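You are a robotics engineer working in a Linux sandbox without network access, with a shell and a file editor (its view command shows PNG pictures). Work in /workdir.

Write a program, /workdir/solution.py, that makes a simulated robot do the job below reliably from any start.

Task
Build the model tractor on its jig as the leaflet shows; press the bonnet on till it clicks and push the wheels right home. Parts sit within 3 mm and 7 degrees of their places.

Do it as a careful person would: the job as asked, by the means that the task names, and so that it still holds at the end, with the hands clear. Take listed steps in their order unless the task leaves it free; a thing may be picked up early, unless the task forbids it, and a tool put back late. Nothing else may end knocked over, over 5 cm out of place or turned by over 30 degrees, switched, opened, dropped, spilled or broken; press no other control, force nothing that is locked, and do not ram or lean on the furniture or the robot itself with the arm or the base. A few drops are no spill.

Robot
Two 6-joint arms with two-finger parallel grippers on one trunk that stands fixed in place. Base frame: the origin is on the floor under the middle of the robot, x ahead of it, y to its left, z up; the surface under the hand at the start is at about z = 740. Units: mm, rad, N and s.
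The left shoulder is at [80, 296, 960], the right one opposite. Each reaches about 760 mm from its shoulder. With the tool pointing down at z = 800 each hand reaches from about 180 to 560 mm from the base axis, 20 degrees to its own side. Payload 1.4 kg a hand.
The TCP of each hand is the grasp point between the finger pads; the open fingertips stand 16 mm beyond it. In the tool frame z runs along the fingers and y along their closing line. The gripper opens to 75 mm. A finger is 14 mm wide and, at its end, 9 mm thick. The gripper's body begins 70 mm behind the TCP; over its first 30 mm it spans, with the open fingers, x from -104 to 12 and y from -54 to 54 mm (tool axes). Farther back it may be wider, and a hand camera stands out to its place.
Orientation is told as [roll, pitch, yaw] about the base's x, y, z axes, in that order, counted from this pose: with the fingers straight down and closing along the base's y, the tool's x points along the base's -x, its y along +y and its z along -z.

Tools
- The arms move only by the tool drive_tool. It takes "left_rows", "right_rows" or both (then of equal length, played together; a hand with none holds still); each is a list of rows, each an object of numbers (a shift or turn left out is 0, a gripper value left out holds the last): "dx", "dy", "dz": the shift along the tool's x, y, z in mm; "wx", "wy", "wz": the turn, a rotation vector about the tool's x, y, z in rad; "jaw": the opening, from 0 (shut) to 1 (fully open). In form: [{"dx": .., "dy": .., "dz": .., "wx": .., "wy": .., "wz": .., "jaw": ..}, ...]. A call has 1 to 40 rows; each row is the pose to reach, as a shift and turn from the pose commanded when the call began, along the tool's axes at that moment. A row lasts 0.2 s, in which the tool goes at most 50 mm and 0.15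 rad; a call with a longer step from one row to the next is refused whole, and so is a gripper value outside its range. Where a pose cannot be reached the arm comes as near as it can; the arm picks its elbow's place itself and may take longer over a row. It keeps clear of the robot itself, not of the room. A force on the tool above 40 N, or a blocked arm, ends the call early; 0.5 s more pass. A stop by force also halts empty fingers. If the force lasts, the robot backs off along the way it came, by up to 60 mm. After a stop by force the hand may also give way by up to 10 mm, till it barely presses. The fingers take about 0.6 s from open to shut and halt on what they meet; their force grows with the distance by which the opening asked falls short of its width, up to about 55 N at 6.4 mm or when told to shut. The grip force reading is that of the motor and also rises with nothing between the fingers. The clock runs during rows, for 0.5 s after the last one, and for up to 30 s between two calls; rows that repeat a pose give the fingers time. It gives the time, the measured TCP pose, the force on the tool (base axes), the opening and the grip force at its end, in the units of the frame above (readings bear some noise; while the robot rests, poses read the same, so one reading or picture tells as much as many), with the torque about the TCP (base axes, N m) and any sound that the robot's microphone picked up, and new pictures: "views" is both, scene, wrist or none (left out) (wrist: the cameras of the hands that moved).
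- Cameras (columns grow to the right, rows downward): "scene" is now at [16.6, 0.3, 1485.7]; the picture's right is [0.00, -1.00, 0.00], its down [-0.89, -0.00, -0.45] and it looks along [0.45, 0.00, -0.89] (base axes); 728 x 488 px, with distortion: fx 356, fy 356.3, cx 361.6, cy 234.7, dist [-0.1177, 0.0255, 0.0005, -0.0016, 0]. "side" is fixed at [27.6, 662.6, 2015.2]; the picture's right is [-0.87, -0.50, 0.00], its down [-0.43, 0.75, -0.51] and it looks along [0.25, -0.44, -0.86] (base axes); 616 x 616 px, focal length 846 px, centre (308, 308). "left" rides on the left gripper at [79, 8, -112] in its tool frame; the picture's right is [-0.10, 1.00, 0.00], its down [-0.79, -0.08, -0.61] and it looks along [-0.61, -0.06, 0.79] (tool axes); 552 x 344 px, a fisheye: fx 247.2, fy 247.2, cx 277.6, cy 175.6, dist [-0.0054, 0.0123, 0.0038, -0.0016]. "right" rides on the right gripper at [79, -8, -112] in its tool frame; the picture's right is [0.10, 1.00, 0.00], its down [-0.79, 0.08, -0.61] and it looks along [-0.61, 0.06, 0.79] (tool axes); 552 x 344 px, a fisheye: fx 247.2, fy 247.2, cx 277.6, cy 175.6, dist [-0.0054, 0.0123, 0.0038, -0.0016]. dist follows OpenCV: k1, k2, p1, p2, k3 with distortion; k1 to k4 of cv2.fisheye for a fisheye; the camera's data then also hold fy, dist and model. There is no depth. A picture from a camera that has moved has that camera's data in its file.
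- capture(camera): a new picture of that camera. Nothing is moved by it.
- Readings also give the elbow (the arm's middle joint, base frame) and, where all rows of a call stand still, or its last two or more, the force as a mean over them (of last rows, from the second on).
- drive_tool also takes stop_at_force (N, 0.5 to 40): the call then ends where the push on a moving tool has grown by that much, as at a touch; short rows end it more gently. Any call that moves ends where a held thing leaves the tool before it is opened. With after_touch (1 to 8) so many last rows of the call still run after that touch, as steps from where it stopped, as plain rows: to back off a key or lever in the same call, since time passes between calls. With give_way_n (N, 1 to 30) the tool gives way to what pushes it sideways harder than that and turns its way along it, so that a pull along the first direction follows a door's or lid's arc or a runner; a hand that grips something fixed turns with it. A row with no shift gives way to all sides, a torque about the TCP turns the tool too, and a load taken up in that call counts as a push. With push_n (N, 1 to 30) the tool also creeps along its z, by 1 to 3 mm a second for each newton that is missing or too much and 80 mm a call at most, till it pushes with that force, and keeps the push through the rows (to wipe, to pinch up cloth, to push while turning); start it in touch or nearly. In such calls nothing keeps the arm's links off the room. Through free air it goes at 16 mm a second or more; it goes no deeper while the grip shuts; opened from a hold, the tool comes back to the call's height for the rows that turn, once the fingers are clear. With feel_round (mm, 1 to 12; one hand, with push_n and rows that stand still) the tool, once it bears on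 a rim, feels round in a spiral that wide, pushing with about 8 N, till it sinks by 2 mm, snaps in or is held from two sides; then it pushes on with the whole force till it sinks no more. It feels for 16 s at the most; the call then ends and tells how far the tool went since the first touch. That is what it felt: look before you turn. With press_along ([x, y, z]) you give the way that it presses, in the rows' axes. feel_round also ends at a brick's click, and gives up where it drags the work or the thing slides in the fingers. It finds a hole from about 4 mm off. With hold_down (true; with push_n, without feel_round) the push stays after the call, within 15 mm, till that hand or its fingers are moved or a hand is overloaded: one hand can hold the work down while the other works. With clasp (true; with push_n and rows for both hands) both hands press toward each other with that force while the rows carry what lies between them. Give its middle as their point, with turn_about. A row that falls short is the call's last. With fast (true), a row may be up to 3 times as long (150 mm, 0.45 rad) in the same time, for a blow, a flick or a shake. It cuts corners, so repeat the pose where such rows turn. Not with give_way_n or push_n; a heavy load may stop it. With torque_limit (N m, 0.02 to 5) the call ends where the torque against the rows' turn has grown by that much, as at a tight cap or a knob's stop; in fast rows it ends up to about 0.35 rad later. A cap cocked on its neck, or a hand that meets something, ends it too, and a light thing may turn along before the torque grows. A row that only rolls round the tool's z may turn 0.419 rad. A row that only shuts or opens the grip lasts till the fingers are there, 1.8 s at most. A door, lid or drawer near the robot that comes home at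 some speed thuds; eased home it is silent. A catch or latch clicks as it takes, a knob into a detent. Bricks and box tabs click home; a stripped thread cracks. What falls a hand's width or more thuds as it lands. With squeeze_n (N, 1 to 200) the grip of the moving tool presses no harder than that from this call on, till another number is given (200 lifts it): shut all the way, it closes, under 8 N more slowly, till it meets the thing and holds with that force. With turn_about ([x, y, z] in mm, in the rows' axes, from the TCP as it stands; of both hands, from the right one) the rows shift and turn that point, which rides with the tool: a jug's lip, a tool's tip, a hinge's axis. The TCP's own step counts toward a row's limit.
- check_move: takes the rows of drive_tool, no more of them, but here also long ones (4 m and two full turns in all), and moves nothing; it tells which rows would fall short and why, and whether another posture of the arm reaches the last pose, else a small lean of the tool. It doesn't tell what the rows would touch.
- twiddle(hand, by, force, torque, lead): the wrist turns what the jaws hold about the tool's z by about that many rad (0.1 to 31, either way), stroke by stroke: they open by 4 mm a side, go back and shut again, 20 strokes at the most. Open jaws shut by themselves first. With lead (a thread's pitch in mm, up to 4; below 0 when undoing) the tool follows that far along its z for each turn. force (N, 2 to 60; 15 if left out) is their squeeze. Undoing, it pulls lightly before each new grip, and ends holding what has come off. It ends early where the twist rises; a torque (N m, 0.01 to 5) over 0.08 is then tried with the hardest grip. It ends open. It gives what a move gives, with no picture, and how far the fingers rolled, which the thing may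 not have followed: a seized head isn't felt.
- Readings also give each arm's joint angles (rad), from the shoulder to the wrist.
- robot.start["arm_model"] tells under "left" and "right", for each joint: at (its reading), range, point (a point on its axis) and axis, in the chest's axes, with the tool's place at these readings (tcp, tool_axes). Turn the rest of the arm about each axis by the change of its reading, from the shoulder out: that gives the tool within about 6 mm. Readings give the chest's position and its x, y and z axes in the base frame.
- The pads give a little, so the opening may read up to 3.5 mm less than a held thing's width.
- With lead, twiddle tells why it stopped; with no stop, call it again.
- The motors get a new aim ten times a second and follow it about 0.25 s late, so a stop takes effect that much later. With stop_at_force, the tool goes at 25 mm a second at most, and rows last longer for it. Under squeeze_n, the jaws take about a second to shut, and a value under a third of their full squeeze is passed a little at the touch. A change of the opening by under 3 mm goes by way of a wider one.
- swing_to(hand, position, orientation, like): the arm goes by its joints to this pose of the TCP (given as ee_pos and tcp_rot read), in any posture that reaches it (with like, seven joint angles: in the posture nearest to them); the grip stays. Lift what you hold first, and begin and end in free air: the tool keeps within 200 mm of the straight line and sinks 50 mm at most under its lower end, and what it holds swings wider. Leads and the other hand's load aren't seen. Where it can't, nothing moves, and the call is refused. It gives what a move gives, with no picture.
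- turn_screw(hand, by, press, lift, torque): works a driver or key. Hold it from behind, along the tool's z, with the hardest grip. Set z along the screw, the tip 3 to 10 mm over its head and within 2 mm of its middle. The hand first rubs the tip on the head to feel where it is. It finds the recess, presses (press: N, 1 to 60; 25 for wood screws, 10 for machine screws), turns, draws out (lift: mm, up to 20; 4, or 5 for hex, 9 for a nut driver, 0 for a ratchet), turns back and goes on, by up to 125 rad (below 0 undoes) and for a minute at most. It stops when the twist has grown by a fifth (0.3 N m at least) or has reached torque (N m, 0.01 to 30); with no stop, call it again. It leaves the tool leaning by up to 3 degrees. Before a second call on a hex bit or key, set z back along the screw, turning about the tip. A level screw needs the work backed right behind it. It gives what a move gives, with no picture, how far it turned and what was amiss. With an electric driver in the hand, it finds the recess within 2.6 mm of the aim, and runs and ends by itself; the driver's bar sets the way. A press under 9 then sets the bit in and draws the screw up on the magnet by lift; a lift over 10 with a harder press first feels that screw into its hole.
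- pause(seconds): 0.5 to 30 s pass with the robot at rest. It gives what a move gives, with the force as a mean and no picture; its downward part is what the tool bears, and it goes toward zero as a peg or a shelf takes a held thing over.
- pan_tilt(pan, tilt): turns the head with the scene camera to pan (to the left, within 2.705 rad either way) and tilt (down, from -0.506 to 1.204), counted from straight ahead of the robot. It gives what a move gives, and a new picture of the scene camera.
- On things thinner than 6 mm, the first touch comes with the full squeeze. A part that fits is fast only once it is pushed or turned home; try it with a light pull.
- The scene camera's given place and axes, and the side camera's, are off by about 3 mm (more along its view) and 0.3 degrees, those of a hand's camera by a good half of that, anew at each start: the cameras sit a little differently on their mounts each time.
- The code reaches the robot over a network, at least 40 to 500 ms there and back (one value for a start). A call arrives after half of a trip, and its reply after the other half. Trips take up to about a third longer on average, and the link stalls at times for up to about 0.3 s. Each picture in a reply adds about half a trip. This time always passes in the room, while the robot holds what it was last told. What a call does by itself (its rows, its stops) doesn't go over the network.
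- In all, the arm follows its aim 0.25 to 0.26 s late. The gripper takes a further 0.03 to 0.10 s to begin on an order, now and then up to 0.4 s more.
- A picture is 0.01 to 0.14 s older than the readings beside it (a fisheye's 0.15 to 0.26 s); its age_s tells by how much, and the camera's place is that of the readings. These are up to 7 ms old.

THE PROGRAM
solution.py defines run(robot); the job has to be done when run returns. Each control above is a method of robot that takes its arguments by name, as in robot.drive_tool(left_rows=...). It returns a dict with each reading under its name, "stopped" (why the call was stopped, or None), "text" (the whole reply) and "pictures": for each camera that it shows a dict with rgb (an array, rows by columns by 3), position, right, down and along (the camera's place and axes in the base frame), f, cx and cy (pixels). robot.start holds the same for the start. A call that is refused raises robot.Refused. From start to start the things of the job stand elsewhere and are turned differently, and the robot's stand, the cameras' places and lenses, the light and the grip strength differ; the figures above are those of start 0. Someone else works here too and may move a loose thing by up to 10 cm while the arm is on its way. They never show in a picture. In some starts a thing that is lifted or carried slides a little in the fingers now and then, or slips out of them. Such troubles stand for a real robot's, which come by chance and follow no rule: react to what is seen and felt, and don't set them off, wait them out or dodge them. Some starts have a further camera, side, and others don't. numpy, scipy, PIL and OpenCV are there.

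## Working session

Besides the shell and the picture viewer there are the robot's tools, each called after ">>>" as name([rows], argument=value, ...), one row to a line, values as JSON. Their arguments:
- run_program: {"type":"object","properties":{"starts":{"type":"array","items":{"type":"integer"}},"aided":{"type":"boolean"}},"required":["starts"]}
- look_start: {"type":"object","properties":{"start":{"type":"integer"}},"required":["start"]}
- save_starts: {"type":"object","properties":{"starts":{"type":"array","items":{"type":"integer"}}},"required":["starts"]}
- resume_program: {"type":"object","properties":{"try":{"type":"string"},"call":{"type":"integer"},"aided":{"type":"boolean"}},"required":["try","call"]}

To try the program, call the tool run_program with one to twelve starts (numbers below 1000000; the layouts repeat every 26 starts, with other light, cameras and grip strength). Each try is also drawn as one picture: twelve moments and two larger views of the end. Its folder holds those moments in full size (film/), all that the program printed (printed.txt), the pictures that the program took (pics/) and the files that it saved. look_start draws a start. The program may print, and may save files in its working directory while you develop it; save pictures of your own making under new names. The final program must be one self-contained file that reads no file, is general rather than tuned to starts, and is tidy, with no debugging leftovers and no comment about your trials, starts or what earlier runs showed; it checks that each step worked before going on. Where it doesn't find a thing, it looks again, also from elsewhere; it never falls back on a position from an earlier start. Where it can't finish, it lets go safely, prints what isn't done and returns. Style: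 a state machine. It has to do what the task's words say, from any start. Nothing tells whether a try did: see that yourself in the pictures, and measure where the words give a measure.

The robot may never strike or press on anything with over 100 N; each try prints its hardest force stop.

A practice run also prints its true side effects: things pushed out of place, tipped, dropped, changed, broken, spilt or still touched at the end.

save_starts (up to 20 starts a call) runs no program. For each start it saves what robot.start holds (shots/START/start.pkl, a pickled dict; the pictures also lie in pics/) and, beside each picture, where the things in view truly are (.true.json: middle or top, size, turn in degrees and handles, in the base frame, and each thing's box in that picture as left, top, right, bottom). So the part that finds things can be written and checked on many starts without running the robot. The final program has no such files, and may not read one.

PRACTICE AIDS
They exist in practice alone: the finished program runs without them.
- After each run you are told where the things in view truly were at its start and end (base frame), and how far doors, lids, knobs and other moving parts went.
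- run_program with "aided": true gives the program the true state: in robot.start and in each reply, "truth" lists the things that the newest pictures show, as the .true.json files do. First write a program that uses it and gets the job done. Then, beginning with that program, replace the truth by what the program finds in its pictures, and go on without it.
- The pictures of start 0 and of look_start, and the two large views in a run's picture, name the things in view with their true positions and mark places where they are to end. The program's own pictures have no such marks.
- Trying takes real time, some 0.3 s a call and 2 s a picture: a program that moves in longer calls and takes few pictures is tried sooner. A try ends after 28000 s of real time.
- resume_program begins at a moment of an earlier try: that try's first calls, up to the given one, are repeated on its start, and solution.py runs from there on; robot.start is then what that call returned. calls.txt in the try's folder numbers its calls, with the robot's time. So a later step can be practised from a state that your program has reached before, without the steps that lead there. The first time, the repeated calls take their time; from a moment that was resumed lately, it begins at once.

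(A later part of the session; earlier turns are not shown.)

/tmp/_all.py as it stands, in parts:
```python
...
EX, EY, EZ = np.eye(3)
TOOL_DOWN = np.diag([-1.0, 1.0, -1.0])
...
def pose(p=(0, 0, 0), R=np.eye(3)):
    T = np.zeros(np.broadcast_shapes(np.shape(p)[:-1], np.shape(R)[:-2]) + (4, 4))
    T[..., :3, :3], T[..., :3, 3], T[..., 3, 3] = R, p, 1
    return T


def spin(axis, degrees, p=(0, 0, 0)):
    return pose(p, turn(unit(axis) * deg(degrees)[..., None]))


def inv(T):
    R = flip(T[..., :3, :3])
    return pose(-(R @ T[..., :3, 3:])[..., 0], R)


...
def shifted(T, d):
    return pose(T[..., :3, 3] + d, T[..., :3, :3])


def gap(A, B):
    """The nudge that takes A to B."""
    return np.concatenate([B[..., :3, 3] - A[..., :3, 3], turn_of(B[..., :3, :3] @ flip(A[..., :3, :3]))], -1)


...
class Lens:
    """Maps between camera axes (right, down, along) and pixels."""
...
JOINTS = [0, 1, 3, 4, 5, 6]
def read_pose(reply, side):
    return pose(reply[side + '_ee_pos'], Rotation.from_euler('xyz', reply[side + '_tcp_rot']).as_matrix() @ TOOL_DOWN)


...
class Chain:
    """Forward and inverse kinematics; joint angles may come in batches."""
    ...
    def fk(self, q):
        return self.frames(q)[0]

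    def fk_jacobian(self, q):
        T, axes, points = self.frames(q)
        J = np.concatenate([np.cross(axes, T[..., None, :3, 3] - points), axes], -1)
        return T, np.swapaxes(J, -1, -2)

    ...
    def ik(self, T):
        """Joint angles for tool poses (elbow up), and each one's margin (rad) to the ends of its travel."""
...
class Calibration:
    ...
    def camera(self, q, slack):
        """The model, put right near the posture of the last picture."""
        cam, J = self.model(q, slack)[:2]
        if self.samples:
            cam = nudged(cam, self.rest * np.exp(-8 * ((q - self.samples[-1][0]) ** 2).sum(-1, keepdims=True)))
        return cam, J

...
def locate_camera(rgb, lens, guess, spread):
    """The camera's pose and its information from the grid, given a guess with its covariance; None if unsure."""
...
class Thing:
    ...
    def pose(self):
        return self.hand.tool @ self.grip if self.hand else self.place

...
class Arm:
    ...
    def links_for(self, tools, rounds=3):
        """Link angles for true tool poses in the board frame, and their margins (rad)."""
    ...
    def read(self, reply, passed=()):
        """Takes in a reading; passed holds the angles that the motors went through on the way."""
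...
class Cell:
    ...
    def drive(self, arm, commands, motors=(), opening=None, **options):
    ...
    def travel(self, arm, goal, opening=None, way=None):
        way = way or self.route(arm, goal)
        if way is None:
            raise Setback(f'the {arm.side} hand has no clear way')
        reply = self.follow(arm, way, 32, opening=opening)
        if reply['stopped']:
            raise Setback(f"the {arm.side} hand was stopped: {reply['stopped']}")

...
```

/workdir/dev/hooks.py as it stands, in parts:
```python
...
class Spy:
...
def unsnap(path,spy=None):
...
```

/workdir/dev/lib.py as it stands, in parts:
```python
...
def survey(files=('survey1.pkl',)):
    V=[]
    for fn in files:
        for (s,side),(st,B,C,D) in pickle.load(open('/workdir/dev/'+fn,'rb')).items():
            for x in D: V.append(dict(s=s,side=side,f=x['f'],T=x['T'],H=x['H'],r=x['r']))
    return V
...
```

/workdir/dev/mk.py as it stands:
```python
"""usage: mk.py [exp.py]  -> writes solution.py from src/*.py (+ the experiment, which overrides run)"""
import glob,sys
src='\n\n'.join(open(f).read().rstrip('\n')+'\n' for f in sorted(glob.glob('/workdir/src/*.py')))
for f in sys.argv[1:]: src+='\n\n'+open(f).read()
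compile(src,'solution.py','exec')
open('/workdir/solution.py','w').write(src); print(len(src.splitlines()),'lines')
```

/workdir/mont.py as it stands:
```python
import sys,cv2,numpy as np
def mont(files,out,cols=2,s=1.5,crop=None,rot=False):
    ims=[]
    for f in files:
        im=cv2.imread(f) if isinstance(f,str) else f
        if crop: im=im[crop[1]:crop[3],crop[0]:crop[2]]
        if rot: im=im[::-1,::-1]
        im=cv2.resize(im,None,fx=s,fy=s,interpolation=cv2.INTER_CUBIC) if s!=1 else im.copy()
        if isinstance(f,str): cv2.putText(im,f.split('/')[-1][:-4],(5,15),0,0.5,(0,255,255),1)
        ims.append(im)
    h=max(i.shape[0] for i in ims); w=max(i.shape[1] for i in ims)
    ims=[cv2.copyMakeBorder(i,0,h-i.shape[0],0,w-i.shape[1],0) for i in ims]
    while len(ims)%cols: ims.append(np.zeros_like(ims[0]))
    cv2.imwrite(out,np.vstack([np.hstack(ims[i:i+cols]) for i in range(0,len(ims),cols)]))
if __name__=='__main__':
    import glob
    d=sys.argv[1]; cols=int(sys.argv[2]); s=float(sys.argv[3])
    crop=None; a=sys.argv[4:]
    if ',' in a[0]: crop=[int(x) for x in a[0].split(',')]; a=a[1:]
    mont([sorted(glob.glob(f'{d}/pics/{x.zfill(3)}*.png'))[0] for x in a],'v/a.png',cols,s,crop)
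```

```bash
cd /workdir; cat > dev/x.py <<'E'
def run(robot):
    robot=Spy(robot); x=unsnap('/workdir/runs/012_start19/snap_*survey.pkl',robot); c=x.cell; a=c.arms[0]; D=Arm.FRICTION; np.set_printoptions(precision=0)
    T=pose((0,40,150),(spin(EY,-12)@spin(EZ,-90))[:3,:3]@TOOL_DOWN); q=a.links_for(T); c.travel(a,q[0])
    ja=lambda r:np.array(r['left_joint angles'])[JOINTS]; off=a.q-ja(robot.last); way=1
    for js in ([5],[2]):
      for mode in range(4):
        way=-way; mid=a.q+Arm.SAG; sg=np.zeros(6); sg[js]=way; o=[]; f=[]
        for k in range(15):
            cmd=mid+sg*(D+0.015+0.0015*k); e0=np.eye(6)[0]*0.005
            rows=[[cmd]*6,[cmd-sg*D*1.6]+[cmd]*5,[cmd+e0,cmd-e0,cmd+e0,cmd-e0,cmd,cmd],[cmd-sg*D*1.6,cmd]*2+[cmd]*2][mode]
            r=c.drive(a,a.chain.fk(np.array(rows))); o.append((sg@(cmd-ja(r)-off))*1000); f.append(r['left_force'][0])
        print(js,way,mode,np.array(o),np.array(f) if js==[2] else '')
E
python3 dev/mk.py dev/hooks.py dev/e6.py dev/x.py
```

```text
1516 lines
```

>>> resume_program(try="012_start19", call=33, aided=true)

```text
start 19: the program ran to its end; ended at 353 s after 121 calls; force stops 0; side effects: none; picture: runs/017_start19/film.png
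truly, at the start (base frame, mm): engine block middle [299.0, 189.0, 765.0], turned 159.0 degrees; radiator middle [333.0, 20.0, 770.0], turned -16.0 degrees; exhaust stack middle [475.0, 110.0, 776.0], turned -90.0 degrees; steering wheel middle [513.0, 190.0, 756.0], turned 12.0 degrees; tractor seat middle [266.0, -11.0, 759.0], turned 146.0 degrees; mudguard middle [499.0, -222.0, 759.0], turned -155.0 degrees; big rear wheel middle [340.0, -240.0, 791.0], turned -90.0 degrees; small front wheel middle [555.0, -185.0, 774.0], turned -90.0 degrees; mudguard middle [539.0, 3.0, 759.0], turned -166.0 degrees; big rear wheel middle [440.0, -300.0, 791.0], turned -90.0 degrees; small front wheel middle [555.0, -280.0, 774.0], turned -90.0 degrees; bonnet middle [405.0, 156.0, 766.0], turned -90.0 degrees; tractor chassis middle [420.0, -50.0, 816.0], turned -90.0 degrees; tractor kit board middle [455.0, -50.0, 769.0], turned -90.0 degrees
truly, at the end (base frame, mm): engine block middle [299.0, 189.0, 765.0], turned 159.0 degrees; radiator middle [333.0, 20.0, 770.0], turned -16.0 degrees; exhaust stack middle [475.0, 110.0, 776.0], turned -90.0 degrees; steering wheel middle [513.0, 190.0, 756.0], turned 12.0 degrees; tractor seat middle [266.0, -11.0, 759.0], turned 146.0 degrees; mudguard middle [499.0, -222.0, 759.0], turned -155.0 degrees; big rear wheel middle [340.0, -240.0, 791.0], turned -90.0 degrees; small front wheel middle [555.0, -185.0, 774.0], turned -90.0 degrees; mudguard middle [539.0, 3.0, 759.0], turned -166.0 degrees; big rear wheel middle [440.0, -300.0, 791.0], turned -90.0 degrees; small front wheel middle [555.0, -280.0, 774.0], turned -90.0 degrees; bonnet middle [405.0, 156.0, 766.0], turned -90.0 degrees; tractor chassis middle [420.0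, -50.0, 816.0], turned -90.0 degrees; tractor kit board middle [455.0, -50.0, 769.0], turned -90.0 degrees; tractor leaflet middle [769.0, -53.0, 873.0], turned -94.0 degrees
[5] -1 0 [12. 13.  8.  9. 11. 12. 14.  8. 10. 11. 13. 12.  6.  8.  9.] 
[5] 1 1 [10. 11. 13. 12.  5.  6.  8.  9. 11. 12.  7.  8. 10. 11.  5.] 
[5] -1 2 [11. 13. 11. 11.  9. 11. 10. 12.  9. 10.  7.  7.  7.  9. 10.] 
[5] 1 3 [13.  8. 10. 11. 13.  7.  9. 10.  7.  8. 10. 11.  6.  7.  9.] 
[2] -1 0 [13. 15. 14. 16. 12. 14. 15.  8.  9.  9.  9. 11. 12. 15. 15.] [-4. -4. -4. -3. -3. -3. -3.  1. -1. -1. -3. -3. -3.  2. -1.]
[2] 1 1 [11. -3.  0. -5. -2.  1.  6.  8.  7.  7.  5.  7.  8.  6.  7.] [ 4.  4.  2.  2.  1.  2. -2. -4.  1.  2. -1. -1.  1.  2. -0.]
[2] -1 2 [-1.  3.  0.  2.  5.  5.  6.  5.  6.  8.  7.  9. 10. 11.  8.] [ 0.  3. -1. -2.  2. -2. -2. -2. -3. -1. -3.  2.  2.  2. -5.]
[2] 1 3 [ 17.   8.  -8.  -4.  -7. -12.  -7.   7.   4.   1.   0.   4.   3.   5.   6.] [ 2.  2.  3.  4.  4.  4. -2.  4.  3. -1.  1. -2.  2.  2.  1.]
```

```bash
cd /workdir; cat > dev/x.py <<'E'
def peck_rows(a,goal,way,H,n,R,cf):
    D=Arm.FRICTION*cf
    g,b=a.links_for(np.array([goal,shifted(goal,way*H)]))[0]; back=b-g; s=np.where(back>=0,1.,-1.); r=s*np.maximum(R-np.abs(back),0)
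    want=[g+(back+r)*k+s*D for k in (0.4,0.8,1,1)]+[g+back+r*k-s*D for k in (0.6,0.2)]+[g+back*k-s*D for k in np.linspace(1,0,n+1)]+[g-s*D]
    return np.array(want)+Arm.SAG,back
def run(robot):
    robot=Spy(robot); x=unsnap('/workdir/runs/012_start19/snap_*survey.pkl',robot); c=x.cell; a=c.arms[0]; D=Arm.FRICTION; rng=np.random.default_rng(0)
    def true():
        p=robot.capture(camera='left')['pictures']['left']; g=a.calibration.camera(a.q,0); return locate_camera(p['rgb'],Lens(p),g[0],np.diag([1,1,1,1e-5,1e-5,1e-5])*0.7)[0]@inv(a.mount)
    for T,way in ((pose((0,40,130),(spin(EY,-12)@spin(EZ,-90))[:3,:3]@TOOL_DOWN),EZ),(pose((-70,70,110),(spin(EY,-10)@spin(EZ,-60))[:3,:3]@TOOL_DOWN),-EX)):
        c.travel(a,a.links_for(T)[0])
        for H,n,R,cf in ((12,4,np.array([10,15,15,20,20,20])*1e-3,0.8),(16,3,np.array([16,25,25,30,30,30])*1e-3,0.8)):
            o=[]
            for k in range(9):
                G=shifted(T,rng.uniform(-2,2,3)); rows,back=peck_rows(a,G,way,H,n,R,cf); c.drive(a,a.chain.fk(rows))
                o.append(gap(G@pose((0,0,20)),true()@pose((0,0,20)))*[1,1,1,57,57,57])
            o=np.array(o); print(way,H,back*1000,'mean',o[1:].mean(0),'sd*10',o[1:].std(0)*10); print(o[:,:3].T)
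E
python3 dev/mk.py dev/hooks.py dev/e6.py dev/x.py
```

```text
1521 lines
```

>>> resume_program(try="012_start19", call=33, aided=true)

```text
start 19: the program ran to its end; ended at 250 s after 74 calls; force stops 0; side effects: none; picture: runs/018_start19/film.png
truly, at the start (base frame, mm): engine block middle [299.0, 189.0, 765.0], turned 159.0 degrees; radiator middle [333.0, 20.0, 770.0], turned -16.0 degrees; exhaust stack middle [475.0, 110.0, 776.0], turned -90.0 degrees; steering wheel middle [513.0, 190.0, 756.0], turned 12.0 degrees; tractor seat middle [266.0, -11.0, 759.0], turned 146.0 degrees; mudguard middle [499.0, -222.0, 759.0], turned -155.0 degrees; big rear wheel middle [340.0, -240.0, 791.0], turned -90.0 degrees; small front wheel middle [555.0, -185.0, 774.0], turned -90.0 degrees; mudguard middle [539.0, 3.0, 759.0], turned -166.0 degrees; big rear wheel middle [440.0, -300.0, 791.0], turned -90.0 degrees; small front wheel middle [555.0, -280.0, 774.0], turned -90.0 degrees; bonnet middle [405.0, 156.0, 766.0], turned -90.0 degrees; tractor chassis middle [420.0, -50.0, 816.0], turned -90.0 degrees; tractor kit board middle [455.0, -50.0, 769.0], turned -90.0 degrees
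truly, at the end (base frame, mm): engine block middle [299.0, 189.0, 765.0], turned 159.0 degrees; radiator middle [333.0, 20.0, 770.0], turned -16.0 degrees; exhaust stack middle [475.0, 110.0, 776.0], turned -90.0 degrees; steering wheel middle [513.0, 190.0, 756.0], turned 12.0 degrees; tractor seat middle [266.0, -11.0, 759.0], turned 146.0 degrees; mudguard middle [499.0, -222.0, 759.0], turned -155.0 degrees; big rear wheel middle [340.0, -240.0, 791.0], turned -90.0 degrees; small front wheel middle [555.0, -185.0, 774.0], turned -90.0 degrees; mudguard middle [539.0, 3.0, 759.0], turned -166.0 degrees; big rear wheel middle [440.0, -300.0, 791.0], turned -90.0 degrees; small front wheel middle [555.0, -280.0, 774.0], turned -90.0 degrees; bonnet middle [405.0, 156.0, 766.0], turned -90.0 degrees; tractor chassis middle [420.0, -50.0, 816.0], turned -90.0 degrees; tractor kit board middle [455.0, -50.0, 769.0], turned -90.0 degrees; tractor leaflet middle [769.0, -53.0, 873.0], turned -94.0 degrees
[0. 0. 1.] 12 [ -0.3  -1.1 -45.7  46.6  -0.1  -0.3] mean [ 1.7  1.5  4.4 -0.4 -0.2  0.3] sd*10 [ 4.3  8.5 17.6  1.9  1.6  1.8]
[[ 1.6  1.5  1.6  1.5  2.1  1.5  2.7  1.3  1.5]
 [ 1.9  2.2  1.7 -0.5  1.4  2.   1.   2.5  1.6]
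 [ 4.4  1.9  5.5  5.4  3.7  5.5  5.9  1.3  6.1]]
[0. 0. 1.] 16 [ -0.4  -3.  -58.2  60.9  -0.1  -0.4] mean [ 2.   1.6  5.4 -0.6 -0.4  0.3] sd*10 [4.5 4.4 3.9 1.5 0.8 0.7]
[[1.6 2.5 2.3 1.8 2.6 2.1 1.1 1.7 1.8]
 [2.5 1.5 1.8 2.3 1.2 1.3 2.1 0.9 1.6]
 [5.7 5.4 5.8 6.  5.5 5.  4.7 5.4 5.4]]
[-1. -0. -0.] 12 [ 20.9 -30.8  50.2 -16.9   2.4  20.9] mean [-2.4 -0.7  3.4 -0.4 -0.2 -0.4] sd*10 [4.5 4.3 2.3 0.6 0.9 0.6]
[[-3.1 -2.1 -3.1 -2.1 -2.7 -2.  -1.9 -2.6 -3.1]
 [-0.7 -0.1 -0.7 -0.6 -0.4 -1.6 -1.1 -0.6 -0.8]
 [ 3.6  3.3  3.3  3.5  3.7  2.9  3.6  3.5  3.5]]
[-1. -0. -0.] 16 [ 28.2 -40.5  65.7 -21.8   3.2  28.1] mean [-2.4 -0.4  3.1 -0.4 -0.3 -0.5] sd*10 [4.8 5.  3.1 0.9 1.1 1. ]
[[-2.8 -2.4 -2.1 -2.8 -2.8 -2.6 -1.3 -2.9 -2.4]
 [-0.7 -0.1 -1.1  0.3 -0.4 -0.5  0.2 -0.4 -1.1]
 [ 3.7  3.2  3.3  3.8  3.2  2.9  2.7  3.   3. ]]
```

```bash
cd /workdir; cat > dev/t.py <<'E'
exec(open('/workdir/dev/lib.py').read())
for f in sorted(glob.glob('runs/00[89]*/log.pkl')):
    L=pickle.load(open(f,'rb'))
    if not isinstance(L,tuple): continue
    st,L=L
    if len(L[0])!=4: continue
    ch=Chain(st,'left'); print(f)
    X=[];Y=[]
    for _,r,err,cmd in L:
        q=ch.ik(read_pose(r,'left'))[0]; qc=ch.ik(cmd)[0] if np.shape(cmd)==(4,4) else cmd
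        J=ch.fk_jacobian(q)[1].copy(); J[:3]/=1000; w=np.r_[r['left_force'],r['left_moment']]
        print(np.round(r['left_ee_pos'],1),w,((qc-q)*1000).round(),-J.T@w)
E
python3 dev/t.py | head -70
```

```text
runs/008_start0/log.pkl
[359.3 162.5 792.9] [-0.8  -0.5   2.   -0.05  0.07  0.05] [-5. 19.  1. -5. 10. -6.] [-0.21  0.48  0.07 -0.26  0.23 -0.07]
[358.6 161.8 787.6] [-1.9  -0.5   2.9   0.04  0.02 -0.03] [  1.  16.   8. -15.  -3.   8.] [-0.44  0.59 -0.18 -0.53  0.21  0.01]
[360.8 160.7 782.6] [ 0.4  -1.1   3.    0.03  0.08 -0.05] [  1.  16.  15. -16.  -2.   8.] [-0.32  0.99  0.7  -0.02  0.19  0.  ]
[360.5 160.6 778.8] [-0.4   0.3   3.5   0.   -0.04 -0.02] [  0.  22.  15. -23.  -2.   7.] [ 0.01  1.04  0.4  -0.22  0.02  0.03]
[360.4 160.5 776.8] [ 0.1   0.6   8.3  -0.08 -0.39  0.01] [  0.  31.  18. -35.  -2.   7.] [ 0.2   2.95  1.64  0.02 -0.04  0.02]
[360.4 160.5 776.6] [-1.2   1.5  11.5  -0.09 -0.55  0.  ] [  0.  46.  22. -54.  -2.   7.] [ 0.28  3.81  1.67 -0.33 -0.1   0.07]
[360.6 160.9 776.3] [-3.4   0.9  13.9  -0.13 -0.73 -0.01] [  1.  60.  26. -72.  -2.   6.] [-0.21  4.41  1.51 -0.68  0.14  0.05]
[360.7 160.9 776.2] [-3.    2.   17.5  -0.19 -0.97  0.02] [  2.  75.  30. -90.  -2.   7.] [ 0.2   5.76  2.3  -0.6  -0.03  0.07]
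[360.9 160.5 776. ] [-9.4   3.7  20.7  -0.32 -1.26  0.02] [   0.   91.   16. -106.   -3.    5.] [-0.18  5.87  0.51 -1.98  0.17  0.14]
[360.7 160.2 775.8] [-9.8   4.   24.3  -0.39 -1.55  0.04] [  -1.  106.   17. -123.   -3.    6.] [-0.13  7.2   1.17 -1.95  0.16  0.13]
[360.5 160.1 775.3] [-10.2    5.1   28.6   -0.41  -1.82   0.08] [  -1.  120.   20. -142.   -2.    6.] [ 0.18  8.64  1.76 -2.07  0.01  0.14]
[359.3 160.9 772.7] [-11.4    6.1   30.9   -0.49  -2.     0.11] [  -0.  125.   27. -165.   -2.    7.] [ 0.35  9.2   1.59 -2.4  -0.03  0.16]
[359.3 160.6 772.5] [-12.7    6.7   33.9   -0.55  -2.18   0.16] [  -1.  140.   29. -184.   -2.    6.] [ 0.39 10.05  1.66 -2.7  -0.01  0.13]
[361.  160.7 777.4] [-1.8   1.6   3.1  -0.03  0.    0.01] [   1.  170.   32. -209.   -2.   10.] [ 0.24  0.56 -0.4  -0.67 -0.06  0.06]
[ 370.8  157.5 1007.9] [-3.4   0.5  -1.1  -0.07 -0.03  0.  ] [  -49.   264.   531. -1055.   103.  1092.] [-0.33 -0.14 -0.82 -0.71  0.17  0.03]
[ 366.   160.2 1002.6] [ 2.9  -2.5   2.8   0.01  0.04  0.05] [  -41.   277.   509. -1072.    88.  1092.] [-0.31  0.69  1.24  0.7   0.26 -0.16]
[364.5 161.  995.3] [ 5.9  -3.7   1.9   0.02  0.04  0.08] [  -40.   292.   481. -1069.    90.  1094.] [-0.23  0.31  1.74  1.51  0.24 -0.25]
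[363.3 161.8 986.8] [ 6.9  -3.6   3.2   0.05  0.07  0.04] [  -40.   308.   447. -1058.    89.  1095.] [-0.1   0.71  2.21  1.61  0.17 -0.21]
[363.1 163.3 981.3] [ 6.1  -3.6   3.2   0.02  0.07  0.08] [  -37.   326.   422. -1052.    89.  1100.] [-0.18  0.78  2.11  1.44  0.25 -0.25]
[362.3 165.1 974.9] [ 6.9  -3.7   2.6   0.    0.04  0.08] [  -33.   346.   391. -1043.    89.  1104.] [-0.11  0.66  2.25  1.69  0.22 -0.25]
[361.6 167.9 969.7] [ 6.6  -2.5   2.5   0.01  0.08  0.07] [  -26.   368.   363. -1036.    89.  1111.] [ 0.19  0.63  2.07  1.48  0.06 -0.19]
[363.3 166.  968. ] [ 5.   -1.8   2.5   0.1   0.03  0.01] [  -27.   383.   343. -1037.    95.  1110.] [ 0.14  0.67  1.69  1.09 -0.05 -0.1 ]
[361.9 166.6 960.2] [ 6.7  -3.2   2.    0.09  0.05  0.04] [  -27.   399.   311. -1027.    96.  1111.] [-0.03  0.54  2.12  1.59  0.07 -0.2 ]
[360.7 167.6 954.9] [ 6.6  -3.1   2.6   0.09  0.06  0.05] [  -25.   419.   285. -1021.    95.  1111.] [-0.01  0.75  2.24  1.52  0.08 -0.2 ]
[360.6 169.7 949.4] [ 6.6  -2.4   1.    0.04  0.06  0.05] [  -20.   442.   255. -1009.    95.  1112.] [ 0.19  0.31  1.92  1.56 -0.01 -0.17]
[359.2 170.5 943. ] [ 6.6  -3.2   1.7   0.07  0.06  0.06] [ -19.  461.  224. -998.   95. 1116.] [-0.04  0.56  2.17  1.59  0.1  -0.21]
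[358.6 172.  937.5] [ 5.9  -3.8   2.5   0.05  0.07  0.05] [ -16.  479.  199. -991.   95. 1119.] [-0.33  0.83  2.25  1.44  0.28 -0.23]
[357.1 174.2 931.9] [ 4.9  -3.    1.6   0.06  0.06  0.03] [ -12.  499.  170. -984.   95. 1124.] [-0.24  0.57  1.78  1.19  0.18 -0.17]
[356.1 175.5 925.8] [ 6.4  -3.3   1.7   0.06  0.07  0.08] [  -9.  518.  142. -974.   95. 1126.] [-0.1   0.67  2.25  1.54  0.16 -0.24]
[355.8 177.3 920.5] [ 5.4  -3.    0.9   0.07  0.04  0.04] [  -5.  534.  119. -968.   95. 1130.] [-0.18  0.45  1.85  1.35  0.13 -0.18]
[359.3 172.9 938. ] [-0.5   1.2  -1.9   0.07 -0.11 -0.03] [ -11.  474.  192. -983.  101. 1130.] [ 0.27 -0.52 -0.55 -0.05 -0.3   0.08]
[360.8 170.5 950.8] [-2.2   1.1  -2.8   0.03 -0.09 -0.05] [  -16.   440.   247. -1000.   102.  1130.] [-0.   -0.81 -1.13 -0.39 -0.15  0.1 ]
[362.5 167.  965.3] [-4.6   2.1  -2.2   0.01 -0.07 -0.04] [  -23.   409.   306. -1017.   103.  1123.] [-0.02 -0.59 -1.61 -1.06 -0.13  0.14]
[363.6 164.5 980.5] [-5.9   3.6  -2.5   0.05 -0.09 -0.06] [  -28.   378.   366. -1037.   102.  1118.] [ 0.23 -0.58 -1.99 -1.47 -0.33  0.23]
[364.8 162.1 993.2] [-6.4   3.8  -3.    0.06 -0.07 -0.08] [  -34.   343.   421. -1050.   101.  1112.] [ 0.19 -0.66 -2.14 -1.61 -0.34  0.26]
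[ 367.2  151.3 1007.8] [-6.5   3.2  -4.1   0.06 -0.1  -0.06] [  -52.   281.   504. -1083.   114.  1093.] [-0.05 -0.9  -2.19 -1.52 -0.26  0.22]
[ 368.1  150.7 1011.1] [-7.3   3.7  -3.7   0.02 -0.09 -0.04] [  -52.   247.   519. -1064.   114.  1093.] [ 0.01 -0.7  -2.24 -1.75 -0.23  0.22]
[ 367.9  150.2 1011.2] [-4.8   2.9  -2.3   0.07 -0.07 -0.06] [  -52.   223.   506. -1026.   117.  1091.] [ 0.11 -0.42 -1.49 -1.21 -0.28  0.2 ]
```

```bash
cd /workdir; cat > dev/t.py <<'E'
exec(open('/workdir/dev/lib.py').read())
ims=[]
for s in range(20,40):
    im=cv2.imread(glob.glob(f'shots/{s}/pics/*scene.png')[0])[90:350,110:560].copy(); cv2.putText(im,str(s),(5,15),0,0.5,(0,255,255)); ims.append(im)
mont(ims,'v/a.png',4,0.85)
E
python3 dev/t.py
```

```text
(no output)
```

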